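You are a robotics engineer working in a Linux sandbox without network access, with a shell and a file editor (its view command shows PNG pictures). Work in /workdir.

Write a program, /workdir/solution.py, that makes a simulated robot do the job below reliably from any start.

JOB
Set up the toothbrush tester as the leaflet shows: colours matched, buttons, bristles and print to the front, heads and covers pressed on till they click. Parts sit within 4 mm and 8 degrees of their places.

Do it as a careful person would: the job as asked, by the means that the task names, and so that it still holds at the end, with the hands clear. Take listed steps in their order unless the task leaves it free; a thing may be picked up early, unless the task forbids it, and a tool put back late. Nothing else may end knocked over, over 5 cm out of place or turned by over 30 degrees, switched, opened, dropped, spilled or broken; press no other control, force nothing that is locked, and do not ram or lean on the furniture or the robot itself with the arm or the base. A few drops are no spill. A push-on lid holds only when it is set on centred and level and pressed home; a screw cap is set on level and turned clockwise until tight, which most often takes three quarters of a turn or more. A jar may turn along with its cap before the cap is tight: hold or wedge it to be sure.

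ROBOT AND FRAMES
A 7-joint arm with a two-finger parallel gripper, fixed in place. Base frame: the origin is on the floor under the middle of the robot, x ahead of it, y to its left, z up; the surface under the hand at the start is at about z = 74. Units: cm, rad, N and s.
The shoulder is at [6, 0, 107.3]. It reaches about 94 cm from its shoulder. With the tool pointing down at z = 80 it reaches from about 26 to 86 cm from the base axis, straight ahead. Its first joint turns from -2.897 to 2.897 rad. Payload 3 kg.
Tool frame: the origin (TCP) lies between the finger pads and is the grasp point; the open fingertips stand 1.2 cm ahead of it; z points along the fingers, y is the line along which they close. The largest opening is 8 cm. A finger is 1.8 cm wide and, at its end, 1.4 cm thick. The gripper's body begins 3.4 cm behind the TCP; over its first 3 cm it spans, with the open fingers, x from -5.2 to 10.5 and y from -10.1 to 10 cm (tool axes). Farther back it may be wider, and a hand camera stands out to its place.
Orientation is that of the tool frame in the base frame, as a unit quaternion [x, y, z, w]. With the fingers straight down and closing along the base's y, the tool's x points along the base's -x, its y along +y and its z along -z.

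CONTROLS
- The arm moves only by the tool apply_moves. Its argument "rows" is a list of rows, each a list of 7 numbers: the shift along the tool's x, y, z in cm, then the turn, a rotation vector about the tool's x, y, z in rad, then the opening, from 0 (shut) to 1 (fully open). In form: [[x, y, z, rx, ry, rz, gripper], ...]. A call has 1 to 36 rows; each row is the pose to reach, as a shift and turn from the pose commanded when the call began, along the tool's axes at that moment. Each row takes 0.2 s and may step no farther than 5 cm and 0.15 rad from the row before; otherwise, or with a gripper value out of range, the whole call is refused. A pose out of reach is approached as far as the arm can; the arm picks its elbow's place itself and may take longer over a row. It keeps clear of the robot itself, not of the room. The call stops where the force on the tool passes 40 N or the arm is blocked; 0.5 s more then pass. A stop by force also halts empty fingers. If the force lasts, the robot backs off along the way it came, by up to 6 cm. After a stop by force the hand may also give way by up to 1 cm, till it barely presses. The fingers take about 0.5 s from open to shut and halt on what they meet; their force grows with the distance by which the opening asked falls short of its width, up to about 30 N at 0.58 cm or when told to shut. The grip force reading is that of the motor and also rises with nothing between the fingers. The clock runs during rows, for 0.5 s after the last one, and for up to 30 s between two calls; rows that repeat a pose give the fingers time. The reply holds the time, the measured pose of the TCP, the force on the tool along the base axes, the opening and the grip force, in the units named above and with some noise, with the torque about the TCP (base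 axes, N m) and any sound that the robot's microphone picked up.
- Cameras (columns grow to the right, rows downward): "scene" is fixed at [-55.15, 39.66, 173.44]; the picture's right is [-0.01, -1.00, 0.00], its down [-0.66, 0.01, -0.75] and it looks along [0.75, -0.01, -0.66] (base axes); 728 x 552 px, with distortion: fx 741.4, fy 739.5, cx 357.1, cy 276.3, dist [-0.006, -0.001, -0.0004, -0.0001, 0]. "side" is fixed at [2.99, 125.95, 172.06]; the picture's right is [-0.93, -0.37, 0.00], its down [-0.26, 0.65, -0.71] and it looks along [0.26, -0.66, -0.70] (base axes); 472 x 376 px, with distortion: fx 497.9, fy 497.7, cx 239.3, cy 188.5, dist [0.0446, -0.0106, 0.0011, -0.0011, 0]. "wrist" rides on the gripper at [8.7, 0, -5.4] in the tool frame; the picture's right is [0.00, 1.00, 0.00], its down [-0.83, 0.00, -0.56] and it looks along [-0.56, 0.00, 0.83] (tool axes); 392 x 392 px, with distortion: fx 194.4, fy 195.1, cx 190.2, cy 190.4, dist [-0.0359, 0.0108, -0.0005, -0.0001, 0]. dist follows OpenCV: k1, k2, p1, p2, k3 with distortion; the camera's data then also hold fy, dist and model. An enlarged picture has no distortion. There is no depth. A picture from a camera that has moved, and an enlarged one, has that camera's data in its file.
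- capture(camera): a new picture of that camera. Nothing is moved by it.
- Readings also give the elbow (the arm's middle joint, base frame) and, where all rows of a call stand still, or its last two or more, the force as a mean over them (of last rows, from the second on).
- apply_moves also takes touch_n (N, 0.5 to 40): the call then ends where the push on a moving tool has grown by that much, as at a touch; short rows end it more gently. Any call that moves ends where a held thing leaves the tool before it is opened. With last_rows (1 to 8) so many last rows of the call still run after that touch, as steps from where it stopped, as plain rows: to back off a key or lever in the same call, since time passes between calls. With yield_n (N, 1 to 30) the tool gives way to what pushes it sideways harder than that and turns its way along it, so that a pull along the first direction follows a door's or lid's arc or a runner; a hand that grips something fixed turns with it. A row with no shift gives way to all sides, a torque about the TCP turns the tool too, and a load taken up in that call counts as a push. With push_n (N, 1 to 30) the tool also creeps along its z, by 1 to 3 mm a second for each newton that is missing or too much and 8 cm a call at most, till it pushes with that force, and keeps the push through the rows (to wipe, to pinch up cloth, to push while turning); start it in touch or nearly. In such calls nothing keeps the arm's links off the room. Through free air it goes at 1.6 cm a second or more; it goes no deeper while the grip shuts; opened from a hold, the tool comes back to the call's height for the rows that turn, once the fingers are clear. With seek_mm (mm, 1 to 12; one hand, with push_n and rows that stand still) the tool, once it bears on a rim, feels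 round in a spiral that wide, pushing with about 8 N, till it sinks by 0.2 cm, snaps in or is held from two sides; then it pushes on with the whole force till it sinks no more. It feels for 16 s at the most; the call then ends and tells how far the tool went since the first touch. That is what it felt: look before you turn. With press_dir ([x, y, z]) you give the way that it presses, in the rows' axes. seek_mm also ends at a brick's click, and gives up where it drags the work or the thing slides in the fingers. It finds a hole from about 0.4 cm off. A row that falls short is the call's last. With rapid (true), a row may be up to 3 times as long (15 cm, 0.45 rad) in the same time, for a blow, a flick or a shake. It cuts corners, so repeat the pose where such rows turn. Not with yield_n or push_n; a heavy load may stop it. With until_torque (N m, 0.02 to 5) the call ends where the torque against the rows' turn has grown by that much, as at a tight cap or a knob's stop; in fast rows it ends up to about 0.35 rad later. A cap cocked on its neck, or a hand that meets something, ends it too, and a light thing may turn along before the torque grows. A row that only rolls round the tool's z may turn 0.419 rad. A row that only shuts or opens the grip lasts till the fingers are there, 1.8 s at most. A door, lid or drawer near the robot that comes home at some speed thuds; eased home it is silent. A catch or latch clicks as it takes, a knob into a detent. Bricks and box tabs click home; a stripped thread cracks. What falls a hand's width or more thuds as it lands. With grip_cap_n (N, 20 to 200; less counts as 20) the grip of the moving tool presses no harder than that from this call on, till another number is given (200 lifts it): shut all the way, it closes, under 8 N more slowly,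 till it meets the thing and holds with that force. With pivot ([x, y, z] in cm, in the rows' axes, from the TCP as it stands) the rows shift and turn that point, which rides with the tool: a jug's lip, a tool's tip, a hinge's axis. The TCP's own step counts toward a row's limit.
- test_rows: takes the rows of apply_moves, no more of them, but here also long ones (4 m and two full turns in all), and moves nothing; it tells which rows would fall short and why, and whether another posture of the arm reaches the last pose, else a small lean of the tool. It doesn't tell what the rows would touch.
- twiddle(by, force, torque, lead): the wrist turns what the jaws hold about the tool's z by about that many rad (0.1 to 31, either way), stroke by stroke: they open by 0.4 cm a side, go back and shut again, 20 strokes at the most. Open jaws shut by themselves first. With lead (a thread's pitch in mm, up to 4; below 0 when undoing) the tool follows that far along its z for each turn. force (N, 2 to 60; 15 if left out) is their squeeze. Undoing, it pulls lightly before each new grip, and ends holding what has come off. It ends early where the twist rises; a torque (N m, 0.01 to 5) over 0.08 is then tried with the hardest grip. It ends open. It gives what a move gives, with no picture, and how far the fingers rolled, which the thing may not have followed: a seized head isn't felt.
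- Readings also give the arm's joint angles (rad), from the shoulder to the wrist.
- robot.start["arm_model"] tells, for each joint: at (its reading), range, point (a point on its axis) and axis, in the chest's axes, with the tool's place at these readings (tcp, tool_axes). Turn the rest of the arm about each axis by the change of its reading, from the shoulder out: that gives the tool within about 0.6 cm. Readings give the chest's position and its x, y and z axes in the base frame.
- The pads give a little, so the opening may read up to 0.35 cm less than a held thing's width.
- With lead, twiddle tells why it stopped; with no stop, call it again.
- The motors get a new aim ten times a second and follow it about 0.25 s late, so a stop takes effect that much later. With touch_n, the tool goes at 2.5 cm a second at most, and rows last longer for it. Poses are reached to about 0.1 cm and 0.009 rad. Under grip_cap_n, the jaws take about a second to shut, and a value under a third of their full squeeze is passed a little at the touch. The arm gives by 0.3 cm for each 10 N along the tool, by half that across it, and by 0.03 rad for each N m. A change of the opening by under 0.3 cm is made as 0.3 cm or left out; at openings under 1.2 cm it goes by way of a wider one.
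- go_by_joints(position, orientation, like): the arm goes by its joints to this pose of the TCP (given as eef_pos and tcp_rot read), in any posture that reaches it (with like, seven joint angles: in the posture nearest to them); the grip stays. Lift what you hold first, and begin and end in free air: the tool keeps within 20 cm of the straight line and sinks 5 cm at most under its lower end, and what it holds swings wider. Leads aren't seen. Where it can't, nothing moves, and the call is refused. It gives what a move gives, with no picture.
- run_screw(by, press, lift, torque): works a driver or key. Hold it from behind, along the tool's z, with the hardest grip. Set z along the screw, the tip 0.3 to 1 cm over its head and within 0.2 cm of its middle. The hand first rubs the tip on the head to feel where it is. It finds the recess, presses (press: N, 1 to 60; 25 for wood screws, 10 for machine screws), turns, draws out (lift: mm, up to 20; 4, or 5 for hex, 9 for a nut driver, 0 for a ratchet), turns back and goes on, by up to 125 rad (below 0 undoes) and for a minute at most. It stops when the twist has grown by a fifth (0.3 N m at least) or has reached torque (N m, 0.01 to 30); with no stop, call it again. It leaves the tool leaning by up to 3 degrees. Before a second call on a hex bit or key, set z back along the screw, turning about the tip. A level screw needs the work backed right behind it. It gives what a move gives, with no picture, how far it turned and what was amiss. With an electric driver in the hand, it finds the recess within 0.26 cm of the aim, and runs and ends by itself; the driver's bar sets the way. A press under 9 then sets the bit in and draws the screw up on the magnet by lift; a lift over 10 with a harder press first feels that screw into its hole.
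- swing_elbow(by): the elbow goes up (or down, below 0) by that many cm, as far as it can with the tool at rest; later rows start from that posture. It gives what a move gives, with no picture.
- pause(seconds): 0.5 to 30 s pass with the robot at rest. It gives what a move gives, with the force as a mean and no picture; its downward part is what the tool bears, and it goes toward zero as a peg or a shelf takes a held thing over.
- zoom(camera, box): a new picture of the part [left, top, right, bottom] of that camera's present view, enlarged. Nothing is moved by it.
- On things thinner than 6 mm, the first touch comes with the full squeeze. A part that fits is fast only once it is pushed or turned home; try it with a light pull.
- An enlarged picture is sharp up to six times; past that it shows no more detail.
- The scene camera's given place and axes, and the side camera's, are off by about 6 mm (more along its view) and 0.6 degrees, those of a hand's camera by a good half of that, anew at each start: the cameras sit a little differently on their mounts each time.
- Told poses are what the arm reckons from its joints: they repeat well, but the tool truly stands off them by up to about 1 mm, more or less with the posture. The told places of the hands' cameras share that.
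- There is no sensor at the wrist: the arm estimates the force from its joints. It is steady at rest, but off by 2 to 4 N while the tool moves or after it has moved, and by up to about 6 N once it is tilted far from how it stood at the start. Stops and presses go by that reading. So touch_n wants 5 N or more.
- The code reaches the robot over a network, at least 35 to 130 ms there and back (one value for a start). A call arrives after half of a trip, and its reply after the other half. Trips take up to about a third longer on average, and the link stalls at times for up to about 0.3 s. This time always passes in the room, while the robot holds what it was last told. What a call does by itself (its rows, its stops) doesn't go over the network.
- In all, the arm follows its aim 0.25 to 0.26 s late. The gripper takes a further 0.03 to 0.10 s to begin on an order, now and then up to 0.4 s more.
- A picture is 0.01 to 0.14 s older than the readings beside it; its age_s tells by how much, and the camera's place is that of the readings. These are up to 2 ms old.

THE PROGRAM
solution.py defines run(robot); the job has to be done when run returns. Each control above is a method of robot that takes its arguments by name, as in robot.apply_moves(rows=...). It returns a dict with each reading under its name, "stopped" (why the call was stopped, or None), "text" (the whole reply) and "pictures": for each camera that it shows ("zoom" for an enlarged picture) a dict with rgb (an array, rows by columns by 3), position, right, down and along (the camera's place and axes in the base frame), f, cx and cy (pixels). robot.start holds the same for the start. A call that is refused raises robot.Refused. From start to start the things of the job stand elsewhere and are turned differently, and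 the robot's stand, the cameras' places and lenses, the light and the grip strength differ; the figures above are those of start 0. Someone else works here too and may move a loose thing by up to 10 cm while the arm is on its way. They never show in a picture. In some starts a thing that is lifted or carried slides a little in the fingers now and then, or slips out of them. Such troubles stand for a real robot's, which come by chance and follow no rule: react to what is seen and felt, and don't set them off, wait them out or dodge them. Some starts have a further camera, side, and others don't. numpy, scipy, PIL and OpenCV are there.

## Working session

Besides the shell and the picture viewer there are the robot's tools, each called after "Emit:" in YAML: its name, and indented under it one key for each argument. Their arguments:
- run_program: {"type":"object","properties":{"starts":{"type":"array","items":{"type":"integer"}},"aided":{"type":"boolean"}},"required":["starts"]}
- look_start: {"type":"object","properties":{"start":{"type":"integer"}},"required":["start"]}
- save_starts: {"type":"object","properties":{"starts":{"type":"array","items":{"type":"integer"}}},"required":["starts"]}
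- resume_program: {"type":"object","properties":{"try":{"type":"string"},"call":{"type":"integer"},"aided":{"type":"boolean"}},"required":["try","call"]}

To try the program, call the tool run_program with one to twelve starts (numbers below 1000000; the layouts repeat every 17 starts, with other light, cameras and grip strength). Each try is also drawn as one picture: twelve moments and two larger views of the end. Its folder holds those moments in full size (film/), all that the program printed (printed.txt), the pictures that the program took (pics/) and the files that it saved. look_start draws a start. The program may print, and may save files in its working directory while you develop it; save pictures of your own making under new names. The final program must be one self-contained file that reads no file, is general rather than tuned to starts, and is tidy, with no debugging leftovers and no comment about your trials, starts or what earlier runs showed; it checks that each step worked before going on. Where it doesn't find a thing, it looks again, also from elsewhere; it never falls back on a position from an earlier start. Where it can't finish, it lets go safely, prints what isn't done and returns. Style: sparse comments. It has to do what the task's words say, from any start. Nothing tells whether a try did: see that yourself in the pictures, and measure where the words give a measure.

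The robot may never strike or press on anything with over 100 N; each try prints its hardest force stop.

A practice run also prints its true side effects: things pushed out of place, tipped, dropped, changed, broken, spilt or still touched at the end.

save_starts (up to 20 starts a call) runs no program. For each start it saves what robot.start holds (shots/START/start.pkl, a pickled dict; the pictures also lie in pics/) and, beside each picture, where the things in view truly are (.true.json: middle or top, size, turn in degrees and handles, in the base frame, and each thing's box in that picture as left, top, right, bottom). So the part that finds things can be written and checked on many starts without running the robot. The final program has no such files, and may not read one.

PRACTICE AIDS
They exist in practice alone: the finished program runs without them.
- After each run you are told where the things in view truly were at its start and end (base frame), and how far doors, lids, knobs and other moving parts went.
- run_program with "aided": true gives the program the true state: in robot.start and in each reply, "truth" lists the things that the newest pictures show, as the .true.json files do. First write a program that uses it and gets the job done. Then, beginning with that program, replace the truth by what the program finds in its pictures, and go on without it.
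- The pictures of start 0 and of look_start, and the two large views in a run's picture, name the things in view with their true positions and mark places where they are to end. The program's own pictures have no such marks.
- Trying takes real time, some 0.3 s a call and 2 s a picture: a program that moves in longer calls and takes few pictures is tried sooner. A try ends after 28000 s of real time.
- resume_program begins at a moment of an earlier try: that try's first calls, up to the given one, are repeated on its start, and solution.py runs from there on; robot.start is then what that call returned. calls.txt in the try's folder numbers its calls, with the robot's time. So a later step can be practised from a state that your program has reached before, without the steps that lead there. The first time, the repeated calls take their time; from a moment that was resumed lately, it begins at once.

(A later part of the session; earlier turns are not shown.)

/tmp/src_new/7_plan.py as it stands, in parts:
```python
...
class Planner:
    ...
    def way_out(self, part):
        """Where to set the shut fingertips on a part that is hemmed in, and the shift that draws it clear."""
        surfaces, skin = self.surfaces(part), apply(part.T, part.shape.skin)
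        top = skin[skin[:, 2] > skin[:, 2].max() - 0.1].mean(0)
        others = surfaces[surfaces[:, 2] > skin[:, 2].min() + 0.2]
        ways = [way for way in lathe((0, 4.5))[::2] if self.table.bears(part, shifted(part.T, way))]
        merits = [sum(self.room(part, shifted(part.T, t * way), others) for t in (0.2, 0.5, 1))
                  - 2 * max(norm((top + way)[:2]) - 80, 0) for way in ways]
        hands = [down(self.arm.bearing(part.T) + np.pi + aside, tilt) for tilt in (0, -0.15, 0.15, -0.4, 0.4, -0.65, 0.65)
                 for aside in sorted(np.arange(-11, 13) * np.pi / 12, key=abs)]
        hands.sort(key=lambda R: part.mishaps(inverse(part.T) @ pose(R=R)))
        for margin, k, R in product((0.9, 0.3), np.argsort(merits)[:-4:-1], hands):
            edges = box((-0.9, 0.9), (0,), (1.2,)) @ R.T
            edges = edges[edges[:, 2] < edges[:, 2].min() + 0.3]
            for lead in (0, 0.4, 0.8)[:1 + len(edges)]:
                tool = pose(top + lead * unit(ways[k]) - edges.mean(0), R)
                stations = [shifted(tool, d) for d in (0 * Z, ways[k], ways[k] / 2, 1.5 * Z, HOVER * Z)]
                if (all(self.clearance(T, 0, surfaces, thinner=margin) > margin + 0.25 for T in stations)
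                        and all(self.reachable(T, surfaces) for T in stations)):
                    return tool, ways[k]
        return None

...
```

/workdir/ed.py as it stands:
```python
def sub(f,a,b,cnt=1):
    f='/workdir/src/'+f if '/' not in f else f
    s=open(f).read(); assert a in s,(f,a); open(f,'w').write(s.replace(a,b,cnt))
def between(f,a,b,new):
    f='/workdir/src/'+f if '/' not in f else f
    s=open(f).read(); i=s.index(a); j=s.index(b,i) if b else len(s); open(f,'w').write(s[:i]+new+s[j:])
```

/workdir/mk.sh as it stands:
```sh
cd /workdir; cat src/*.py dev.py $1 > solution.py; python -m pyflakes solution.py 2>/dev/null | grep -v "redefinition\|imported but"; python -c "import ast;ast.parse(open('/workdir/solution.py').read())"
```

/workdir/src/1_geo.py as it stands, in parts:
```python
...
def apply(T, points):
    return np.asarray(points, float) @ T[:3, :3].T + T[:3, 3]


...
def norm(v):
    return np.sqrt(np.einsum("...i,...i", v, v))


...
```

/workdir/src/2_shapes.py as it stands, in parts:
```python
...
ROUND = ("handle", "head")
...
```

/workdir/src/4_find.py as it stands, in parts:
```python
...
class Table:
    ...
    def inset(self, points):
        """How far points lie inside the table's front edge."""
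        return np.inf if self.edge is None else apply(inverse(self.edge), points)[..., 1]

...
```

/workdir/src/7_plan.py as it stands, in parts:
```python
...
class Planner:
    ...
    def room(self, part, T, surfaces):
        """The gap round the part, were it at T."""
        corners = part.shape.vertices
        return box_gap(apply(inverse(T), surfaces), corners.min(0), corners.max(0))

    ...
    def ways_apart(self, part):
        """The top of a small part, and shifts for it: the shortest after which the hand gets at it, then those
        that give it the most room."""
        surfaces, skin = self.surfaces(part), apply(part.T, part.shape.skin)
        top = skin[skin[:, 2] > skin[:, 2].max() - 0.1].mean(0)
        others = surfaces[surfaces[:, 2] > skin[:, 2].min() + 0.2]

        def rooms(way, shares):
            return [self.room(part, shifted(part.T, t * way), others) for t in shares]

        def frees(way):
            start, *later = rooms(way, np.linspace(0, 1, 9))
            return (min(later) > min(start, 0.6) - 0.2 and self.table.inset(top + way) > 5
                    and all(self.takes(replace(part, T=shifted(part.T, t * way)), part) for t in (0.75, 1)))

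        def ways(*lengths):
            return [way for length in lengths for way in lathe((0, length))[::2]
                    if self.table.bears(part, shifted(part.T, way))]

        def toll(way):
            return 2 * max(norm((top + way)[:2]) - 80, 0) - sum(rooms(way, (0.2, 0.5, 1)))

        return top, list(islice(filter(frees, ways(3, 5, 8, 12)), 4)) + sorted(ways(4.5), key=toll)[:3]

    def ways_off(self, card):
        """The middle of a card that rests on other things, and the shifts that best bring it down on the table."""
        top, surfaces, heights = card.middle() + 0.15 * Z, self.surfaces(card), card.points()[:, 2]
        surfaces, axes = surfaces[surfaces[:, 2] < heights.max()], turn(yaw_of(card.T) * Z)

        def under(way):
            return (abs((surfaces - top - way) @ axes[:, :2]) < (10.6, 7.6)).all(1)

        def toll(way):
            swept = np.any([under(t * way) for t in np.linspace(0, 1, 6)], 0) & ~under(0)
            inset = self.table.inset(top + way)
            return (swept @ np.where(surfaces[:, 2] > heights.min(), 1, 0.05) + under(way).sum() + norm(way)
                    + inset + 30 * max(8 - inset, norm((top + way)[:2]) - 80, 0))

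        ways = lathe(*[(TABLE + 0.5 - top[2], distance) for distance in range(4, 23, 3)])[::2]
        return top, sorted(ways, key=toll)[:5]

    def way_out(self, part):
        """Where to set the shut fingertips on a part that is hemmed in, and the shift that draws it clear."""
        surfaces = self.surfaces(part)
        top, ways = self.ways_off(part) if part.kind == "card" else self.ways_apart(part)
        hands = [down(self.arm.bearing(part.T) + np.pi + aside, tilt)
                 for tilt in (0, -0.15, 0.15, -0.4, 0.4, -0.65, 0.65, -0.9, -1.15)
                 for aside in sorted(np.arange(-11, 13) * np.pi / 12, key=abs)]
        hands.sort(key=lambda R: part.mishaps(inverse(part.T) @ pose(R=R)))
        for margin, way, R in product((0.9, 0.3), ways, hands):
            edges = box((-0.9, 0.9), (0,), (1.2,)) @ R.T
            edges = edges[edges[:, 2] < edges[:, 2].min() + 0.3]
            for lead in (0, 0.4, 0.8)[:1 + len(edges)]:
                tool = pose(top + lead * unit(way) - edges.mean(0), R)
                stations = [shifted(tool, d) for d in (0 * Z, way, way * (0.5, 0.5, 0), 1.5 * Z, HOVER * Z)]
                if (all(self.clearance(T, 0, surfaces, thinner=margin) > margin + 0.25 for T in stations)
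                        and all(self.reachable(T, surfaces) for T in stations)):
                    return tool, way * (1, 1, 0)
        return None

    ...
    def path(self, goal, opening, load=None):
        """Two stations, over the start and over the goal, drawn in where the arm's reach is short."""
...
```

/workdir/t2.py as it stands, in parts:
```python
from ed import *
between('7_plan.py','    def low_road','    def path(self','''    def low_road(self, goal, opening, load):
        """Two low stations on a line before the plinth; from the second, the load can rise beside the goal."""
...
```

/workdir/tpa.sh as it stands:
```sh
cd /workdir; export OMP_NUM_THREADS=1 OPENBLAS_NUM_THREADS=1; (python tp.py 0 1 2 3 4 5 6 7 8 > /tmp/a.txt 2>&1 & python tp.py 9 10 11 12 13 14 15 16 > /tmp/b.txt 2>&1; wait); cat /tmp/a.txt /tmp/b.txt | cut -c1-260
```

```bash
cd /workdir; cat > /tmp/e6.py <<'E'
import sys; sys.path.insert(0,'/workdir')
from ed import *
sub('7_plan.py','for tilt in (0, -0.15, 0.15, -0.4, 0.4, -0.65, 0.65, -0.9, -1.15)','for tilt in (0, -0.15, 0.15, -0.4, 0.4, -0.65, 0.65)')
sub('7_plan.py','''        """The top of a small part, and shifts for it: the shortest after which the hand gets at it, then those
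        that give it the most room."""
        surfaces, skin = self.surfaces(part), apply(part.T, part.shape.skin)
        top = skin[skin[:, 2] > skin[:, 2].max() - 0.1].mean(0)
''','''        """The tops of a small part, and shifts for it: the shortest after which the hand gets at it, then those
        that give it the most room."""
        surfaces, skin, middle = self.surfaces(part), apply(part.T, part.shape.skin), part.middle()
        ends = np.array_split(skin[np.argsort(-skin @ part.T[:3, 2])], 1 + (part.kind in ROUND and part.T[2, 2] < 0.8))
        tops = [end[end[:, 2] > end[:, 2].max() - 0.1].mean(0) for end in ends]
''')
sub('7_plan.py','self.table.inset(top + way) > 5','self.table.inset(middle + way) > 5')
sub('7_plan.py','''            return 2 * max(norm((top + way)[:2]) - 80, 0) - sum(rooms(way, (0.2, 0.5, 1)))

        return top, list(''','''            return 2 * max(norm((middle + way)[:2]) - 80, 0) - sum(rooms(way, (0.2, 0.5, 1)))

        return tops, list(''')
sub('7_plan.py','return top, sorted(ways, key=toll)[:5]','return [top], sorted(ways, key=toll)[:5]')
sub('7_plan.py','        top, ways = self.ways_off(part) if','        tops, ways = self.ways_off(part) if')
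sub('7_plan.py','for margin, way, R in product((0.9, 0.3), ways, hands):','for margin, way, top, R in product((0.9, 0.3), ways, tops, hands):')
E
python /tmp/e6.py; export OMP_NUM_THREADS=1 OPENBLAS_NUM_THREADS=1; (timeout 280 python tm.py head 12 50 14 16 19 23 40 > /tmp/a.txt 2>&1 & timeout 280 python tm.py head 12 50 5 44 6 38 > /tmp/b.txt 2>&1; wait); cat /tmp/a.txt /tmp/b.txt | cut -c1-170; sh tpa.sh
```

```text
14 BAD 16 [-5.4 -8.9]  [1.6 0.  0. ] -28 7s DRAGteal head thean t1.57 DOWN[-24. -12.] thea t1.27 DOWN[-21. -12.] | 
16 BAD 3 [14.5 -0.5]  [1.6 0.  0. ] 88 24s SURVEY SURVEY | the black head is hemmed in; the black head is hemmed in
19 BAD 15 [ 9.7 10.2]  [1.6 0.  0. ] -11 24s DRAGblack head bhea t1.27 gap2.2 DOWN[-19.  -9.] bhea t1.27 DOWN[-21. -12.] | 
23 BAD 13 [-11.3  -4.7] ON [1.6 0.  0. ] 98 13s DRAGpink head phea t1.57 DOWN[-26.  -9.] phea t1.27 gap2.1 DOWN[-24. -12.] | 
40 BAD 13 [-5.6 -7.8]  [1.6 0.  0. ] -11 8s DRAGpink head phea t1.57 gap2.7 DOWN[-23. -15.] phea t1.27 DOWN[-24. -12.] | 
5 BAD 13 [-1.9 -5.3] ON [1.6 0.  0. ] -27 26s SURVEY SURVEY | the teal head is hemmed in; the teal head is hemmed in
6 BAD 13 [14.4 11.5]  [1.6 0.  0. ] -45 22s DRAGblack head bhea t1.57 gap1.9 DOWN[-27. -13.] bhea t1.27 DOWN[-24. -12.] | 
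38 BAD 7 [22.5 14. ]  [1.6 0.  0. ] 167 13s DRAGblack head bhea t1.12 gap1.7 DOWN[-21. -14.] bhea t1.12 DOWN[-24. -12.] | 
44 BAD 12 [ 4.5 -8.8]  [1.6 0.  0. ] 142 12s DRAGblack head bhean t1.57 gap2.1 DOWN[  9. -12.] bhea t1.27 DOWN[ 12. -12.] | 
0 11s scar[9,0.00] DOWN[ 12. -12.] RE[9,0.97] SURVEY | the tester is set up
1 17s scar[9,0.00] DOWN[-24. -12.] RE[9,0.97] SURVEY | the tester is set up
2 12s wcra gap2.6 scar[9,0.00] DOWN[ 39. -12.] RE[9,0.97] SURVEY | the tester is set up
3 14s wcra gap2.6 scar[9,0.00] DOWN[ 30. -12.] RE[9,0.97] SURVEY | the tester is set up
4 8s scar[9,0.97] gap2.6 SURVEY | the tester is set up
5 17s scar[9,0.00] gap3.9 DOWN[-30. -12.] RE[9,0.97] SURVEY | the tester is set up
6 15s tcov gap4.0 scar[9,0.00] DOWN[-24. -12.] RE[9,0.97] SURVEY | the tester is set up
7 16s scar[9,0.00] DOWN[-24. -12.] RE[9,0.97] SURVEY | the tester is set up
8 74s DOWN[-24. -12.] DOWN[-15. -12.] DOWN[-33. -12.] wcra t0.55 gap2.9 DOWN[  0. -12.] scar[9,0.97] SURVEY | the tester is set up
9 11s tcov gap3.3 scar[9,0.00] DOWN[ 36. -12.] RE[9,0.97] SURVEY | the tester is set up
10 8s FEWVIEWS tcov gap3.6 scar[9,0.97] SURVEY FEWVIEWS | the tester is set up
11 11s bcov t0.50 gap2.9 scar[9,0.00] DOWN[ 24. -12.] RE[9,0.97] SURVEY | the tester is set up
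12 10s bcovn t0.50 gap2.0 scar[9,0.00] DOWN[ 18. -12.] RE[9,0.97] SURVEY | the tester is set up
13 14s scar[9,0.00!]s DOWN[-24. -12.] RE[9,0.97] SURVEY | the tester is set up
14 12s phea gap4.0 scar[9,0.00] DOWN[-36. -12.] RE[9,0.97] SURVEY | the tester is set up
15 14s wcra gap2.9 tcov gap3.9 DRAGpink cover scar[9,0.00] DOWN[-21. -12.] RE[9,0.97] SURVEY | the tester is set up
16 20s DOWN[-24. -12.] scar[-9,0.00!] DOWN[-21. -12.] RE[-9,0.97] SURVEY | the tester is set up
```

```bash
cd /workdir; cat xd.py xd5.py; grep -h PLAN runs/036_start*/out.txt; cat lg.sh
```

```text
# forced drops (my own opening of the fingers), to test the recoveries
def meddle(S,k):
    j=S['job']; p=j.held
    if 'plan' not in S:
        rng=np.random.default_rng(int(abs(j.arm.at[:3,3]).sum()*1000+abs(j.eye.lens['f'])*1000)); S['plan']=PLAN(rng); print('PLAN',S['plan'])
    if not p or len(k)>1 or len(k['rows'])<2: return
    for item in S['plan']:
        idx,h=item
        if j.table.parts[idx] is not p: continue
        goal=j.goal(p)
        for i,r in enumerate(k['rows']):
            T=j.arm.aim@pose(r[:3],turn(r[3:6]))@j.grip; z=p.points(T)[:,2].min()-TABLE
            if (z>h if h else norm(T[:2,3]-goal[:2,3])<1.5 and T[2,3]>goal[2,3]+1.5):
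                rows=k['rows'][:30]; 
                if len(k['rows'])>30: return
                rows=[list(x) for x in rows]+[list(rows[-1]) for _ in range(max(0,i+7-len(rows)))]
                for x in rows[i:i+3]: x[6]=min(1,(j.arm.opening+2)/8)
                k['rows']=rows[:36]; S['plan'].remove(item); print(f"FORCED DROP {p.name} h {h} at uv {S['uv'](T[:3,3])}"); return
def PLAN(rng): return [(int(rng.integers(6)),[5,9][rng.integers(2)]),(6+int(rng.integers(3)),[9,13,18,0][rng.integers(4)]),(9+int(rng.integers(3)),[4.2,9,0][rng.integers(3)])]
PLAN [(5, 5), (8, 9), (10, 0)]
PLAN [(5, 5), (7, 13), (9, 0)]
PLAN [(3, 5), (8, 9), (11, 9)]
PLAN [(5, 9), (7, 18), (10, 0)]
PLAN [(1, 5), (8, 0), (9, 4.2)]
PLAN [(3, 9), (7, 18), (11, 9)]
PLAN [(2, 5), (6, 18), (9, 4.2)]
PLAN [(5, 9), (8, 0), (10, 9)]
# short log of a run
for d in runs/$1*; do echo "== $d"; grep -v "^  sight.*True\|^  held True\|^  short\|^  grasp\|^  stock  \|TOUCH\|snap$\|^  push True\|^MOUNT \|^TAKE\|^  CONFIRMED\|^  calibrate\|^  limbs gap [1-9][0-9]\|^  limbs gap [4-9]\|examined err.*tilt 0\.[0-9].0 \|^REGRIP\|^MOUNT_CARD\|^SET_DOWN card\|is set up" $d/out.txt | cut -c1-${2:-170} | head -${3:-25}; done
```

```bash
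cd /workdir; cat > xd6.py <<'E'
def PLAN(rng): return [(6,[13,18][rng.integers(2)]),(7,18),(8,[18,0][rng.integers(2)]),(9+int(rng.integers(3)),13)]
E
sh mk.sh "xd.py xd6.py"
```

```text
(no output)
```

Emit:
run_program:
  starts: [346,347,349,351,340,341]
  aided: true

```text
start 346: the program ran to its end; ended at 1152 s after 638 calls; force stops 0; side effects: none; picture: runs/037_start346/film.png
truly, at the start (base frame, cm): brush cradle middle [7.4, 61.0, 75.6], turned -22.0 degrees; teal toothbrush handle middle [23.4, 74.4, 82.0], turned -49.0 degrees; brush cradle middle [17.9, 44.2, 75.6], turned 169.0 degrees; pink toothbrush handle middle [27.5, 69.8, 82.0], turned -49.0 degrees; brush cradle middle [34.6, 30.2, 75.6], turned 159.0 degrees; black toothbrush handle middle [19.3, 79.1, 82.0], turned -49.0 degrees; back card middle [67.2, 30.0, 81.4], turned -39.0 degrees; teal brush head middle [62.2, 21.6, 78.7], turned -19.0 degrees; teal head cover middle [46.3, 31.1, 75.0], turned -75.0 degrees; pink brush head middle [51.8, 25.2, 78.7], turned -19.0 degrees; pink head cover middle [49.4, 17.3, 75.0], turned -140.0 degrees; black brush head middle [57.0, 23.4, 78.7], turned -19.0 degrees; black head cover middle [35.8, 23.4, 75.0], turned -20.0 degrees; handle holder middle [23.4, 74.4, 75.7], turned -49.0 degrees
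truly, at the end (base frame, cm): brush cradle middle [44.6, 40.7, 77.9], turned -45.0 degrees; teal toothbrush handle middle [33.6, 51.8, 85.9], turned -45.0 degrees; brush cradle middle [39.1, 46.1, 77.9], turned 135.0 degrees; pink toothbrush handle middle [39.1, 46.2, 85.9], turned -45.0 degrees; brush cradle middle [33.6, 51.7, 77.9], turned 135.0 degrees; black toothbrush handle middle [44.6, 40.7, 85.9], turned -45.0 degrees; back card middle [43.4, 50.4, 82.2], turned -45.0 degrees; teal brush head middle [33.5, 51.7, 95.0], turned -44.0 degrees; teal head cover middle [33.4, 51.5, 97.6], turned -135.0 degrees; pink brush head middle [39.0, 46.1, 95.0], turned -45.0 degrees; pink head cover middle [38.9, 46.0, 97.6], turned -46.0 degrees; black brush head middle [44.5, 40.6, 95.0], turned -45.0 degrees; black head cover middle [44.4, 40.5, 97.6], turned 135.0 degrees; head holder middle [57.0, 23.5, 75.3], turned -19.0 degrees; poster holder middle [67.2, 30.0, 75.3], turned -39.0 degrees

start 347: the program ran to its end; ended at 1740 s after 908 calls; force stops 0; side effects: none; picture: runs/037_start347/film.png
truly, at the start (base frame, cm): brush cradle middle [20.8, 55.2, 75.6], turned -33.0 degrees; teal toothbrush handle middle [27.6, 74.1, 82.0], turned -48.0 degrees; brush cradle middle [42.8, 61.6, 75.6], turned -116.0 degrees; pink toothbrush handle middle [31.7, 69.5, 82.0], turned -48.0 degrees; brush cradle middle [26.4, 35.1, 75.6], turned -98.0 degrees; black toothbrush handle middle [23.5, 78.7, 82.0], turned -48.0 degrees; back card middle [69.7, 32.0, 81.4], turned -26.0 degrees; teal brush head middle [59.4, 23.3, 78.7], turned -49.0 degrees; teal head cover middle [42.0, 19.6, 75.0], turned -16.0 degrees; pink brush head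 middle [52.2, 31.6, 78.7], turned -49.0 degrees; pink head cover middle [66.4, 18.5, 75.0], turned -57.0 degrees; black brush head middle [55.8, 27.5, 78.7], turned -49.0 degrees; black head cover middle [45.4, 27.1, 75.0], turned -65.0 degrees; head holder middle [55.9, 27.6, 75.3], turned -49.0 degrees
truly, at the end (base frame, cm): brush cradle middle [44.6, 40.7, 77.9], turned -45.0 degrees; teal toothbrush handle middle [33.6, 51.7, 85.9], turned -45.0 degrees; brush cradle middle [33.6, 51.8, 77.9], turned -45.0 degrees; pink toothbrush handle middle [39.1, 46.3, 85.9], turned -45.0 degrees; brush cradle middle [39.1, 46.2, 77.9], turned -45.0 degrees; black toothbrush handle middle [44.6, 40.7, 85.9], turned -45.0 degrees; back card middle [43.4, 50.4, 82.2], turned -45.0 degrees; teal brush head middle [33.5, 51.7, 95.0], turned -45.0 degrees; teal head cover middle [33.4, 51.5, 97.6], turned 45.0 degrees; pink brush head middle [39.0, 46.2, 95.0], turned -45.0 degrees; pink head cover middle [38.9, 46.1, 97.6], turned 135.0 degrees; black brush head middle [44.5, 40.6, 95.0], turned -46.0 degrees; black head cover middle [44.4, 40.5, 97.6], turned -136.0 degrees; head holder middle [55.9, 27.6, 75.3], turned -49.0 degrees; poster holder middle [69.7, 32.0, 75.3], turned -26.0 degrees

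start 349: the program ran to its end; ended at 1977 s after 1078 calls; force stops 1, the hardest at 79 N; side effects: tb pink cover is still touched; picture: runs/037_start349/film.png
truly, at the start (base frame, cm): brush cradle middle [58.2, 2.1, 75.6], turned -127.0 degrees; teal toothbrush handle middle [52.7, -15.4, 82.0], turned -119.0 degrees; brush cradle middle [36.6, -14.7, 75.6], turned 108.0 degrees; pink toothbrush handle middle [49.7, -20.9, 82.0], turned -119.0 degrees; brush cradle middle [64.8, -29.3, 75.6], turned 52.0 degrees; black toothbrush handle middle [55.7, -10.0, 82.0], turned -119.0 degrees; back card middle [31.5, -63.3, 81.4], turned -137.0 degrees; teal brush head middle [15.5, -61.4, 78.7], turned -126.0 degrees; teal head cover middle [18.0, -36.9, 75.0], turned -104.0 degrees; pink brush head middle [22.0, -52.5, 78.7], turned -126.0 degrees; pink head cover middle [15.4, -47.5, 75.0], turned 25.0 degrees; black brush head middle [18.7, -57.0, 78.7], turned -126.0 degrees; black head cover middle [18.6, -28.4, 75.0], turned -13.0 degrees; handle holder middle [52.7, -15.4, 75.7], turned -119.0 degrees; tester plinth middle [36.4, -36.4, 75.5], turned -135.0 degrees
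truly, at the end (base frame, cm): brush cradle middle [30.1, -41.1, 77.9], turned 45.0 degrees; teal toothbrush handle middle [41.1, -30.1, 85.9], turned -135.0 degrees; brush cradle middle [35.6, -35.5, 77.9], turned 45.0 degrees; pink toothbrush handle middle [35.6, -35.5, 85.9], turned -135.0 degrees; brush cradle middle [41.1, -30.1, 77.9], turned 45.0 degrees; black toothbrush handle middle [30.0, -41.0, 85.9], turned -135.0 degrees; back card middle [31.5, -63.3, 81.4], turned -137.0 degrees; teal brush head middle [41.0, -30.0, 95.0], turned -135.0 degrees; teal head cover middle [40.9, -29.9, 97.6], turned -135.0 degrees; pink brush head middle [35.5, -35.5, 95.0], turned -133.0 degrees; pink head cover middle [20.5, -36.8, 96.7], turned -7.0 degrees; black brush head middle [30.0, -41.0, 95.0], turned -136.0 degrees; black head cover middle [18.6, -28.4, 75.0], turned -13.0 degrees; tester plinth middle [36.4, -36.4, 75.5], turned -135.0 degrees; head holder middle [18.9, -56.9, 75.3], turned -126.0 degrees; poster holder middle [31.5, -63.3, 75.3], turned -137.0 degrees

start 351: the program ran to its end; ended at 1823 s after 922 calls; force stops 0; side effects: none; picture: runs/037_start351/film.png
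truly, at the start (base frame, cm): brush cradle middle [4.9, 63.4, 75.6], turned -144.0 degrees; teal toothbrush handle middle [28.7, 66.2, 82.0], turned -15.0 degrees; brush cradle middle [35.9, 25.1, 75.6], turned 38.0 degrees; pink toothbrush handle middle [34.7, 64.6, 82.0], turned -15.0 degrees; brush cradle middle [16.1, 58.5, 75.6], turned 137.0 degrees; black toothbrush handle middle [22.7, 67.7, 82.0], turned -15.0 degrees; back card middle [70.7, 28.4, 81.4], turned -41.0 degrees; teal brush head middle [64.4, 14.6, 78.7], turned -53.0 degrees; teal head cover middle [51.3, 12.9, 75.0], turned -109.0 degrees; pink brush head middle [57.8, 23.4, 78.7], turned -53.0 degrees; pink head cover middle [54.9, 6.8, 75.0], turned -59.0 degrees; black brush head middle [61.1, 19.0, 78.7], turned -53.0 degrees; black head cover middle [50.8, 26.8, 75.0], turned -77.0 degrees; head holder middle [61.2, 19.1, 75.3], turned -53.0 degrees; poster holder middle [70.7, 28.4, 75.3], turned -41.0 degrees; tester plinth middle [40.0, 40.0, 75.5], turned -45.0 degrees
truly, at the end (base frame, cm): brush cradle middle [44.6, 33.6, 77.9], turned 135.0 degrees; teal toothbrush handle middle [33.5, 44.7, 85.9], turned -45.0 degrees; brush cradle middle [33.6, 44.7, 77.9], turned 135.0 degrees; pink toothbrush handle middle [39.1, 39.2, 85.9], turned -45.0 degrees; brush cradle middle [39.1, 39.2, 77.9], turned 135.0 degrees; black toothbrush handle middle [44.6, 33.7, 85.9], turned -45.0 degrees; back card middle [43.4, 43.3, 82.2], turned -45.0 degrees; teal brush head middle [33.5, 44.6, 95.0], turned -45.0 degrees; teal head cover middle [33.3, 44.5, 97.6], turned -45.0 degrees; pink brush head middle [39.0, 39.1, 95.0], turned -45.0 degrees; pink head cover middle [38.9, 39.0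, 97.6], turned -44.0 degrees; black brush head middle [44.5, 33.6, 95.0], turned -45.0 degrees; black head cover middle [44.4, 33.5, 97.6], turned 134.0 degrees; head holder middle [61.2, 19.1, 75.3], turned -53.0 degrees; poster holder middle [70.7, 28.4, 75.3], turned -41.0 degrees

start 340: the program ran to its end; ended at 1595 s after 859 calls; force stops 0; side effects: none; picture: runs/037_start340/film.png
truly, at the start (base frame, cm): brush cradle middle [19.9, 72.7, 75.6], turned 100.0 degrees; teal toothbrush handle middle [16.9, 53.7, 82.0], turned -41.0 degrees; brush cradle middle [27.2, 28.5, 75.6], turned -135.0 degrees; pink toothbrush handle middle [21.6, 49.6, 82.0], turned -41.0 degrees; brush cradle middle [14.1, 39.4, 75.6], turned -120.0 degrees; black toothbrush handle middle [12.2, 57.8, 82.0], turned -41.0 degrees; back card middle [68.6, 30.7, 81.4], turned -39.0 degrees; teal brush head middle [58.0, 12.2, 78.7], turned -44.0 degrees; teal head cover middle [49.8, 9.8, 75.0], turned 73.0 degrees; pink brush head middle [50.0, 19.8, 78.7], turned -44.0 degrees; pink head cover middle [62.7, 8.3, 75.0], turned -60.0 degrees; black brush head middle [54.0, 16.0, 78.7], turned -44.0 degrees; black head cover middle [36.6, 16.0, 75.0], turned -72.0 degrees; head holder middle [54.1, 16.1, 75.3], turned -44.0 degrees; poster holder middle [68.6, 30.7, 75.3], turned -39.0 degrees; tester plinth middle [40.0, 40.0, 75.5], turned -45.0 degrees
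truly, at the end (base frame, cm): brush cradle middle [39.1, 39.2, 77.9], turned -45.0 degrees; teal toothbrush handle middle [33.6, 44.7, 85.9], turned -45.0 degrees; brush cradle middle [33.6, 44.7, 77.9], turned -45.0 degrees; pink toothbrush handle middle [39.1, 39.2, 85.9], turned -45.0 degrees; brush cradle middle [44.7, 33.6, 77.9], turned 135.0 degrees; black toothbrush handle middle [44.7, 33.6, 85.9], turned -45.0 degrees; back card middle [43.1, 43.0, 82.2], turned -45.0 degrees; teal brush head middle [33.5, 44.6, 95.0], turned -45.0 degrees; teal head cover middle [33.4, 44.5, 97.6], turned 45.0 degrees; pink brush head middle [39.0, 39.1, 95.0], turned -45.0 degrees; pink head cover middle [38.9, 39.0, 97.6], turned 45.0 degrees; black brush head middle [44.6, 33.5, 95.0], turned -45.0 degrees; black head cover middle [44.5, 33.4, 97.6], turned 45.0 degrees; head holder middle [54.1, 16.1, 75.3], turned -44.0 degrees; poster holder middle [68.6, 30.7, 75.3], turned -39.0 degrees

start 341: the program ran to its end; ended at 1893 s after 946 calls; force stops 0; side effects: none; picture: runs/037_start341/film.png
truly, at the start (base frame, cm): brush cradle middle [26.0, 39.2, 75.6], turned 178.0 degrees; teal toothbrush handle middle [25.7, 72.6, 82.0], turned -65.0 degrees; brush cradle middle [32.7, 31.5, 75.6], turned -11.0 degrees; pink toothbrush handle middle [28.3, 67.0, 82.0], turned -65.0 degrees; brush cradle middle [5.8, 75.8, 75.6], turned 61.0 degrees; black toothbrush handle middle [23.0, 78.2, 82.0], turned -65.0 degrees; back card middle [64.8, 40.4, 81.4], turned -42.0 degrees; teal brush head middle [55.1, 22.0, 78.7], turned -56.0 degrees; teal head cover middle [47.9, 19.5, 75.0], turned -46.0 degrees; pink brush head middle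 [49.0, 31.2, 78.7], turned -56.0 degrees; pink head cover middle [45.7, 14.4, 75.0], turned -27.0 degrees; black brush head middle [52.1, 26.6, 78.7], turned -56.0 degrees; black head cover middle [41.2, 22.1, 75.0], turned -47.0 degrees; tester plinth middle [40.0, 47.0, 75.5], turned -45.0 degrees; handle holder middle [25.7, 72.6, 75.7], turned -65.0 degrees; head holder middle [52.1, 26.7, 75.3], turned -56.0 degrees
truly, at the end (base frame, cm): brush cradle middle [33.6, 51.7, 77.9], turned 135.0 degrees; teal toothbrush handle middle [33.6, 51.8, 85.9], turned -45.0 degrees; brush cradle middle [39.1, 46.2, 77.9], turned -45.0 degrees; pink toothbrush handle middle [39.1, 46.1, 85.9], turned -45.0 degrees; brush cradle middle [44.6, 40.6, 77.9], turned 135.0 degrees; black toothbrush handle middle [44.6, 40.6, 85.9], turned -45.0 degrees; back card middle [43.1, 50.1, 82.2], turned -45.0 degrees; teal brush head middle [33.5, 51.7, 95.0], turned -45.0 degrees; teal head cover middle [33.4, 51.6, 97.6], turned -44.0 degrees; pink brush head middle [61.2, 13.1, 77.5], turned -120.0 degrees; pink head cover middle [45.7, 14.4, 75.0], turned -27.0 degrees; black brush head middle [44.5, 40.5, 95.0], turned -45.0 degrees; black head cover middle [44.4, 40.4, 97.6], turned -45.0 degrees; head holder middle [52.1, 26.7, 75.3], turned -56.0 degrees
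```

```bash
cd /workdir; sh lg.sh 037_start349 210 200 | tail -75
```

```text
the arm was stopped on its way
SURVEY call 985
  !! fell short 986 [-0.25  0.01 -2.49] [-0.01  0.01  0.01] q [-1.62  0.37  0.61  2.25  2.88 -0.57 -3.49] model [-1.06 -0.15  0.    2.81  0.16  0.46 -0.72]  [0.0, 1.0, 0.0], [0.0, 0.0, 1.0]] hardest press of ba
  !! fell short 987 [-11.77 -11.23 -36.78] [0.05 0.06 0.59] q [-1.63  0.35  0.62  2.26  2.88 -0.57 -3.49] model [-1.16 -0.12  0.    1.77 -0.    1.49 -0.1 ] 0, 1.0, 0.0], [-0.0001, 0.0, 1.0]] hardest press of ba
the arm was stopped on its way
SET_DOWN pink cover call 988 t 1884.7
  !! fell short 989 [  6.87 -15.68  -1.14] [-0.13 -0.16 -0.93] q [-1.7   0.37  0.66  2.25  2.87 -0.57 -3.58] model [-1.52  0.15  0.    2.46  0.38  0.69 -2.36]  [0.0, 1.0, 0.0], [0.0, 0.0, 1.0]] hardest press of
the arm was stopped on its way
SURVEY call 989
  !! fell short 990 [-0.26  0.01 -2.38] [-0.01  0.01  0.  ] q [-1.74  0.35  0.7   2.26  2.87 -0.57 -3.58] model [-1.09 -0.18  0.    2.82  0.17  0.48 -0.83] 1.0, 0.0001], [0.0, -0.0001, 1.0]] hardest press of ba
  !! fell short 991 [-11.22 -12.31 -35.7 ] [0.06 0.08 0.67] q [-1.75  0.34  0.71  2.26  2.88 -0.58 -3.58] model [-1.19 -0.11  0.    1.76 -0.    1.49 -0.1 ]  [0.0, 1.0, 0.0], [0.0, 0.0, 1.0]] hardest press of ba
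the arm was stopped on its way
SET_DOWN pink cover call 992 t 1888.2
  !! fell short 993 [  7.19 -14.55  -1.24] [-0.14 -0.14 -0.87] q [-1.81  0.35  0.74  2.27  2.87 -0.56 -3.66] model [-1.52  0.12  0.    2.46  0.37  0.72 -2.34]  [0.0, 1.0, 0.0], [0.0, 0.0, 1.0]] hardest press of
the arm was stopped on its way
SURVEY call 993
  !! fell short 994 [-0.28 -0.08 -2.41] [-0.01  0.   -0.01] q [-1.84  0.34  0.77  2.27  2.87 -0.57 -3.65] model [-1.12 -0.21  0.    2.83  0.2   0.47 -0.94]  [0.0, 1.0, 0.0], [0.0, 0.0, 1.0]] hardest press of ba
  !! fell short 995 [-11.01 -13.71 -34.46] [0.05 0.1  0.75] q [-1.85  0.32  0.79  2.28  2.88 -0.57 -3.66] model [-1.21 -0.11  0.    1.76 -0.    1.49 -0.1 ]  [0.0, 1.0, 0.0], [0.0, 0.0, 1.0]] hardest press of ba
the arm was stopped on its way
SET_DOWN pink cover call 996 t 1891.8
  !! fell short 997 [  7.21 -14.15  -1.18] [-0.15 -0.13 -0.84] q [-1.93  0.35  0.87  2.28  2.83 -0.57 -3.66] model [-1.52  0.1   0.    2.46  0.36  0.73 -2.33]  [0.0, 1.0, 0.0], [0.0, 0.0, 1.0]] hardest press of
the arm was stopped on its way
SURVEY call 997
  !! fell short 998 [-0.37 -0.09 -2.43] [-0.01  0.01 -0.01] q [-1.96  0.32  0.89  2.29  2.84 -0.57 -3.66] model [-1.13 -0.25  0.    2.84  0.21  0.48 -0.98]  [0.0, 1.0, 0.0], [0.0, 0.0, 1.0]] hardest press of ba
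  !! fell short 999 [-11.04 -14.38 -33.47] [0.05 0.12 0.78] q [-1.97  0.32  0.91  2.29  2.85 -0.57 -3.66] model [-1.22 -0.1   0.    1.76 -0.    1.49 -0.1 ]  [0.0, 1.0, 0.0], [0.0, 0.0, 1.0]] hardest press of ba
the arm was stopped on its way
SET_DOWN pink cover call 1000 t 1895.5
  !! fell short 1001 [  7.19 -13.97  -1.03] [-0.17 -0.12 -0.82] q [-2.04  0.33  0.97  2.3   2.81 -0.57 -3.66] model [-1.52  0.08  0.    2.46  0.36  0.75 -2.32]  [0.0, 1.0, 0.0], [0.0, 0.0, 1.0]] hardest press o
the arm was stopped on its way
SURVEY call 1001
  !! fell short 1002 [-0.37 -0.04 -2.44] [-0.01  0.   -0.  ] q [-2.07  0.32  1.    2.31  2.81 -0.57 -3.66] model [-1.14 -0.28  0.    2.85  0.22  0.49 -1.01]  [0.0, 1.0, 0.0], [0.0, 0.0, 1.0]] hardest press of b
  !! fell short 1003 [-11.16 -15.27 -32.19] [0.04 0.15 0.81] q [-2.1   0.31  1.03  2.31  2.81 -0.57 -3.66] model [-1.23 -0.1   0.    1.76 -0.    1.49 -0.1 ]  [0.0, 1.0, 0.0], [0.0, 0.0, 1.0]] hardest press of b
the arm was stopped on its way
SET_DOWN pink cover call 1004 t 1898.9
  !! fell short 1005 [  7.21 -13.67  -0.92] [-0.19 -0.12 -0.8 ] q [-2.12  0.33  1.06  2.31  2.79 -0.57 -3.66] model [-1.52  0.06  0.    2.46  0.35  0.77 -2.31]  [0.0, 1.0, 0.0], [0.0, 0.0, 1.0]] hardest press o
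the arm was stopped on its way
SURVEY call 1005
  !! fell short 1006 [-0.42 -0.19 -2.41] [-0.01  0.01  0.  ] q [-2.19  0.32  1.12  2.32  2.79 -0.57 -3.66] model [-1.15 -0.31  0.    2.85  0.21  0.49 -1.03] .0, 1.0, 0.0], [0.0001, 0.0, 1.0]] hardest press of b
  !! fell short 1007 [-11.31 -15.84 -31.12] [0.04 0.17 0.83] q [-2.2   0.3   1.14  2.33  2.8  -0.57 -3.66] model [-1.24 -0.1   0.    1.75 -0.    1.49 -0.1 ]  [0.0, 1.0, 0.0], [0.0, 0.0, 1.0]] hardest press of b
the arm was stopped on its way
SET_DOWN pink cover call 1007 t 1902.7
  !! fell short 1008 [  7.19 -13.37  -0.79] [-0.21 -0.11 -0.78] q [-2.24  0.33  1.17  2.33  2.77 -0.57 -3.66] model [-1.52  0.05  0.    2.46  0.34  0.79 -2.31]  0.0001], [-0.0001, -0.0001, 1.0]] hardest press o
the arm was stopped on its way
SURVEY call 1008
  !! fell short 1009 [-0.45 -0.27 -2.51] [-0.01  0.    0.  ] q [-2.28  0.31  1.22  2.34  2.77 -0.57 -3.66] model [-1.15 -0.34  0.    2.87  0.22  0.49 -1.07]  [0.0, 1.0, 0.0], [0.0, 0.0, 1.0]] hardest press of b
  !! fell short 1010 [-11.19 -16.78 -30.02] [0.03 0.18 0.85] q [-2.31  0.29  1.24  2.35  2.78 -0.57 -3.66] model [-1.25 -0.1   0.    1.75 -0.    1.49 -0.1 ]  [0.0, 1.0, 0.0], [0.0, 0.0, 1.0]] hardest press of b
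the arm was stopped on its way
SET_DOWN pink cover call 1010 t 1905.8
  !! fell short 1011 [  7.16 -13.4   -0.79] [-0.22 -0.1  -0.77] q [-2.33  0.32  1.26  2.34  2.76 -0.57 -3.66] model [-1.53  0.03  0.    2.45  0.33  0.81 -2.3 ] .0, 1.0, 0.0], [0.0002, 0.0, 1.0]] hardest press o
the arm was stopped on its way
SURVEY call 1011
  !! fell short 1012 [-0.47 -0.23 -2.38] [-0.01  0.    0.  ] q [-2.38  0.31  1.32  2.35  2.76 -0.57 -3.66] model [-1.16 -0.37  0.    2.88  0.23  0.5  -1.08]  [0.0, 1.0, 0.0], [0.0, 0.0, 1.0]] hardest press of b
  !! fell short 1013 [-11.53 -17.35 -27.87] [0.02 0.22 0.86] q [-2.48  0.29  1.42  2.36  2.77 -0.56 -3.66] model [-1.25 -0.1   0.    1.75 -0.    1.49 -0.1 ]  [0.0, 1.0, 0.0], [0.0, 0.0, 1.0]] hardest press of b
the arm was stopped on its way
SET_DOWN pink cover call 1013 t 1909.0
  !! fell short 1014 [  7.36 -13.14  -0.54] [-0.26 -0.09 -0.75] q [-2.48  0.31  1.42  2.36  2.75 -0.57 -3.66] model [-1.53  0.    0.    2.45  0.32  0.85 -2.28]  [0.0, 1.0, 0.0], [0.0, 0.0, 1.0]] hardest press o
the arm was stopped on its way
SURVEY call 1014
  !! fell short 1015 [-0.54 -0.31 -2.41] [-0.01  0.    0.  ] q [-2.53  0.3   1.48  2.36  2.75 -0.57 -3.66] model [-1.16 -0.42  0.    2.88  0.23  0.5  -1.09] .0, 1.0, 0.0], [0.0001, 0.0, 1.0]] hardest press of b
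  !! fell short 1016 [-11.54 -17.97 -25.79] [0.   0.26 0.87] q [-2.64  0.29  1.58  2.37  2.76 -0.57 -3.66] model [-1.25 -0.1   0.    1.75 -0.    1.49 -0.1 ] 1.0, 0.0001], [0.0, -0.0001, 1.0]] hardest press of b
the arm was stopped on its way
SET_DOWN pink cover call 1016 t 1912.2
  !! fell short 1017 [  7.46 -12.94  -0.39] [-0.29 -0.08 -0.74] q [-2.63  0.31  1.58  2.37  2.74 -0.57 -3.66] model [-1.53 -0.03  0.    2.44  0.31  0.88 -2.27]  [0.0, 1.0, 0.0], [0.0, 0.0, 1.0]] hardest press o
the arm was stopped on its way
SURVEY call 1017
  !! fell short 1018 [-0.64 -0.35 -2.69] [-0.01  0.    0.  ] q [-2.66  0.3   1.61  2.38  2.74 -0.57 -3.66] model [-1.16 -0.47  0.    2.89  0.23  0.51 -1.1 ]  [0.0, 1.0, 0.0], [0.0, 0.0, 1.0]] hardest press of b
  !! fell short 1019 [-11.27 -18.31 -25.19] [-0.01  0.26  0.89] q [-2.69  0.3   1.64  2.38  2.74 -0.57 -3.66] model [-1.25 -0.1   0.    1.75 -0.    1.49 -0.1 ]  [0.0, 1.0, 0.0], [0.0, 0.0, 1.0]] hardest press o
the arm was stopped on its way
SET_DOWN pink cover call 1019 t 1915.3
  !! fell short 1020 [  7.45 -12.83  -0.25] [-0.3  -0.08 -0.72] q [-2.7   0.31  1.64  2.38  2.73 -0.57 -3.66] model [-1.53 -0.04  0.    2.44  0.31  0.89 -2.27]  [0.0, 1.0, 0.0], [0.0, 0.0, 1.0]] hardest press o
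the arm was stopped on its way
SURVEY call 1020
  !! fell short 1021 [-0.61 -0.32 -2.65] [0. 0. 0.] q [-2.71  0.31  1.66  2.38  2.73 -0.57 -3.66] model [-1.17 -0.49  0.    2.9   0.23  0.51 -1.11]  [0.0, 1.0, 0.0], [0.0, 0.0, 1.0]] hardest press of base, trun
  !! fell short 1022 [-11.05 -18.72 -24.57] [-0.01  0.28  0.91] q [-2.74  0.31  1.69  2.38  2.73 -0.57 -3.66] model [-1.26 -0.1   0.    1.75 -0.    1.49 -0.1 ] .0, 1.0, 0.0], [0.0001, 0.0, 1.0]] hardest press o
the arm was stopped on its way
```

```bash
cd /workdir; sed -n '/FORCED DROP pink head/,/TAKE black head/p' runs/037_start341/out.txt | grep -v "^  sight.*True\|stock  " | cut -c1-175 | head -90
```

```text
FORCED DROP pink head h 18 at uv [ -0.2 -10.3  19.7]
   [287] {} uv [ -0.1 -10.2  26.4] F [1.5, -1.7, -0.9] op 0.0  thud
the pink head slipped out
SURVEY call 288
TAKE pink head call 306 t 504.3
  examined err [-0.13  0.06 -0.02] yaw 13.5 tilt 91.0/91 up [-1.   -0.   -0.02] uv [-4.4 -8.1  0.7] share 0.82 v90
FREE pink head call 316 t 522.8
DRAG pink head call 316 t 522.8
   !! pink brush head [31.1, 44.4, 74.7] 24.0 -> [29.4, 45.7, 74.8] 23.0 tilt 90 uv [-6.5 -8.4  0.8]
  examined err [-0.03  0.06 -0.06] yaw -0.1 tilt 94.2/94 up [-0.01 -1.   -0.07] uv [-6.8 -8.7  0.7] share 0.83 v93
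FREE pink head call 331 t 560.6
DRAG pink head call 331 t 560.6
   !! pink brush head [28.9, 45.9, 74.8] 23.0 -> [27.0, 48.0, 74.8] 23.0 tilt 90 uv [-9.8 -8.5  0.8]
  examined err [-0.11  0.01 -0.05] yaw 0.1 tilt 94.3/94 up [-0.01 -1.   -0.08] uv [-9.8 -8.5  0.7] share 0.85 v96
FREE pink head call 347 t 600.2
DRAG pink head call 347 t 600.2
   !! pink brush head [27.0, 48.1, 74.7] 22.0 -> [26.1, 50.8, 74.7] 22.0 tilt 94 uv [-12.4  -7.1   0.7]
  examined err [-0.08  0.01 -0.06] yaw 0.4 tilt 94.1/94 up [-0.   -1.   -0.07] uv [-12.5  -7.2   0.7] share 0.83 v99
FREE pink head call 362 t 645.7
DRAG pink head call 362 t 645.7
   !! pink brush head [25.9, 50.9, 74.7] 22.0 -> [25.0, 53.6, 74.7] 22.0 tilt 94 uv [-15.2  -5.9   0.7]
  examined err [-0.13  0.09 -0.06] yaw -0.2 tilt 94.2/94 up [-0.   -1.   -0.07] uv [-15.2  -6.    0.7] share 0.91 v102
FREE pink head call 378 t 693.4
DRAG pink head call 378 t 693.4
   !! pink brush head [24.9, 53.7, 74.7] 23.0 -> [23.9, 56.4, 74.7] 23.0 tilt 94 uv [-17.9  -4.7   0.7]
  examined err [-0.07  0.05 -0.06] yaw 0.1 tilt 94.3/94 up [-0.   -1.   -0.07] uv [-17.9  -4.8   0.7] share 0.95 v105
the hand does not get at the pink head
SURVEY call 395
  stock pink head err [ 0.32 -0.5   0.1 ] yaw -173.0 tilt 90.0/94; black cover err [-0.36  0.55  0.05] yaw -13.6 tilt 0.0/0 share 1.00 v110
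TAKE pink head call 412 t 764.7
  examined err [-0.06  0.06 -0.05] yaw 0.1 tilt 94.4/94 up [-0.   -1.   -0.08] uv [-17.9  -4.8   0.7] share 0.95 v113
FREE pink head call 422 t 784.9
DRAG pink head call 422 t 784.9
   !! pink brush head [23.8, 56.4, 74.7] 23.0 -> [24.6, 58.8, 75.5] 20.0 tilt 108 uv [-19.1  -2.5   1.5]
   !! pink brush head [24.6, 58.8, 75.5] 20.0 -> [24.5, 58.6, 74.7] 24.0 tilt 94 uv [-19.   -2.7   0.7]
  examined err [-0.15  0.02 -0.06] yaw -0.2 tilt 94.3/94 up [-0.01 -1.   -0.07] uv [-19.   -2.8   0.7] share 0.93 v116
FREE pink head call 439 t 828.5
DRAG pink head call 439 t 828.5
   !! pink brush head [24.5, 58.6, 74.7] 24.0 -> [24.5, 61.5, 74.7] 24.0 tilt 94 uv [-21.1  -0.7   0.7]
  examined err [-0.09  0.09 -0.06] yaw -0.0 tilt 94.2/94 up [-0.01 -1.   -0.07] uv [-21.   -0.7   0.7] share 0.91 v119
FREE pink head call 458 t 872.0
DRAG pink head call 458 t 872.0
   !! pink brush head [24.5, 61.6, 74.7] 24.0 -> [24.6, 64.5, 74.7] 24.0 tilt 94 uv [-23.1   1.5   0.7]
  examined err [-0.06  0.06 -0.06] yaw -0.1 tilt 94.1/94 up [-0.01 -1.   -0.07] uv [-23.1   1.4   0.7] share 0.87 v122
FREE pink head call 475 t 916.9
DRAG pink head call 475 t 916.9
   !! pink brush head [24.6, 64.5, 74.7] 24.0 -> [22.7, 66.7, 74.7] 24.0 tilt 94 uv [-26.    1.7   0.7]
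  examined err [-0.15 -0.   -0.06] yaw 0.2 tilt 94.0/94 up [-0.02 -1.   -0.07] uv [-26.    1.6   0.7] share 0.84 v125
FREE pink head call 493 t 968.4
DRAG pink head call 493 t 968.4
   !! pink brush head [22.6, 66.7, 74.7] 24.0 -> [21.6, 69.4, 74.7] 24.0 tilt 94 uv [-28.7   2.9   0.7]
  examined err [-0.14  0.01 -0.06] yaw 0.5 tilt 93.9/94 up [-0.01 -1.   -0.07] uv [-28.7   2.9   0.7] share 0.86 v128
the hand does not get at the pink head
SURVEY call 510
  stock pink head err [ 0.13 -1.    0.1 ] yaw 6.0 tilt 90.0/94 share 1.00 v133
TAKE pink head call 528 t 1056.5
  examined err [-0.14 -0.   -0.06] yaw 0.4 tilt 94.0/94 up [-0.01 -1.   -0.07] uv [-28.7   2.8   0.7] share 0.89 v136
FREE pink head call 538 t 1080.9
DRAG pink head call 538 t 1080.9
   !! pink brush head [21.6, 69.5, 74.7] 24.0 -> [18.8, 69.9, 74.7] 71.0 tilt 91 uv [-31.1   1.2   0.7]
  examined err [-0.08  0.08 -0.03] yaw -27.5 tilt 91.2/91 up [ 1.   -0.01 -0.02] uv [-31.2   1.1   0.7] share 0.96 v139
  grasp [ 0.94 -0.01  4.79] yaw 179 lean 1.89 opening 1.08 share 0.97 v140
  held True op 1.08 slip [ 0.15  0.19 -0.18] [-0.57  0.9   5.25] err [-0.01  0.12  0.26] yaw -60.2 tilt 90.3/91 share 0.97 v141
there is no way to bring the pink head to its place
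SURVEY call 562
  held True op 1.08 slip [-0.15  0.22  0.11] [-0.55 -1.56  6.25] err [ 0.06  0.23 -0.12] yaw -11.4 tilt 98.5/96 share 0.94 v147
there is no way to bring the pink head to its place
SURVEY call 582
  held True op 0.67 slip [-0.48  0.14  1.17] [ -0.2  -10.62  -3.78] err [ 0.03  0.45 -0.3 ] yaw -74.2 tilt 107.5/100 share 0.77 v155
there is no way to bring the pink head to its place
SURVEY call 603
  held True op 0.65 slip [-0.75  0.15  1.3 ] [ -0.18 -10.99  -2.72] err [ 0.25  0.61 -0.49] yaw -74.5 tilt 107.9/100 share 0.91 v163
SET_DOWN pink head call 624 t 1273.6
  held True op 0.65 slip [-0.81  0.15  1.33] [ -0.2  -10.96  -2.63] err [ 0.56  0.41 -0.5 ] yaw -74.2 tilt 108.0/100 share 0.82 v164
   [631] {} uv [ 38.  -14.    2.5] F [1.3, -1.4, -1.8] op 0.0 in row 1: the held thing left the tool 
TAKE pink head call 633 t 1306.5
  examined err [ 0.05  0.1  -0.02] yaw -38.6 tilt 91.1/91 up [ 1.   -0.02 -0.02] uv [ 39.  -12.6   0.7] share 0.98 v167
  limbs gap 11.7 dev 1.5 q [ 0.23  0.57 -0.03  2.42 -0.05 -0.15  0.1 ]
  grasp [ 0.92 -0.01  4.86] yaw 179 lean 1.29 opening 0.82 share 0.99 v168
  held True op 0.82 slip [ 0.05 -0.   -0.14] [-0.3   1.84  0.22] err [-0.    0.15  0.04] yaw 30.7 tilt 89.3/89 share 1.00 v169
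SET_DOWN pink head call 650 t 1336.0
  held True op 0.84 slip [ 0.06 -0.   -0.13] [-0.26  1.97  0.15] err [0.02 0.07 0.06] yaw 0.1 tilt 0.2/0 share 0.99 v170
   [654] {'touch_n': 9} uv [ 39.8 -11.6   6.7] F [0.1, -3.5, 0.0] op 0.0 in row 10: the held thing left the tool 
the pink head slipped out
SURVEY call 655
TAKE pink head call 675 t 1389.7
  examined err [-0.    0.07  0.08] yaw 0.0 tilt 87.5/88 up [0.01 1.   0.04] uv [ 34.6 -14.1   0.7] share 0.96 v178
  grasp [0.   0.65 4.96] yaw -90 lean 1.68 opening 0.77 share 0.96 v179
  held True op 0.77 slip [0.02 0.   0.01] [ 0.02 -0.01  0.13] err [0.06 0.   0.06] yaw -0.0 tilt 87.5/88 share 0.85 v180
SET_DOWN pink head call 693 t 1424.6
```

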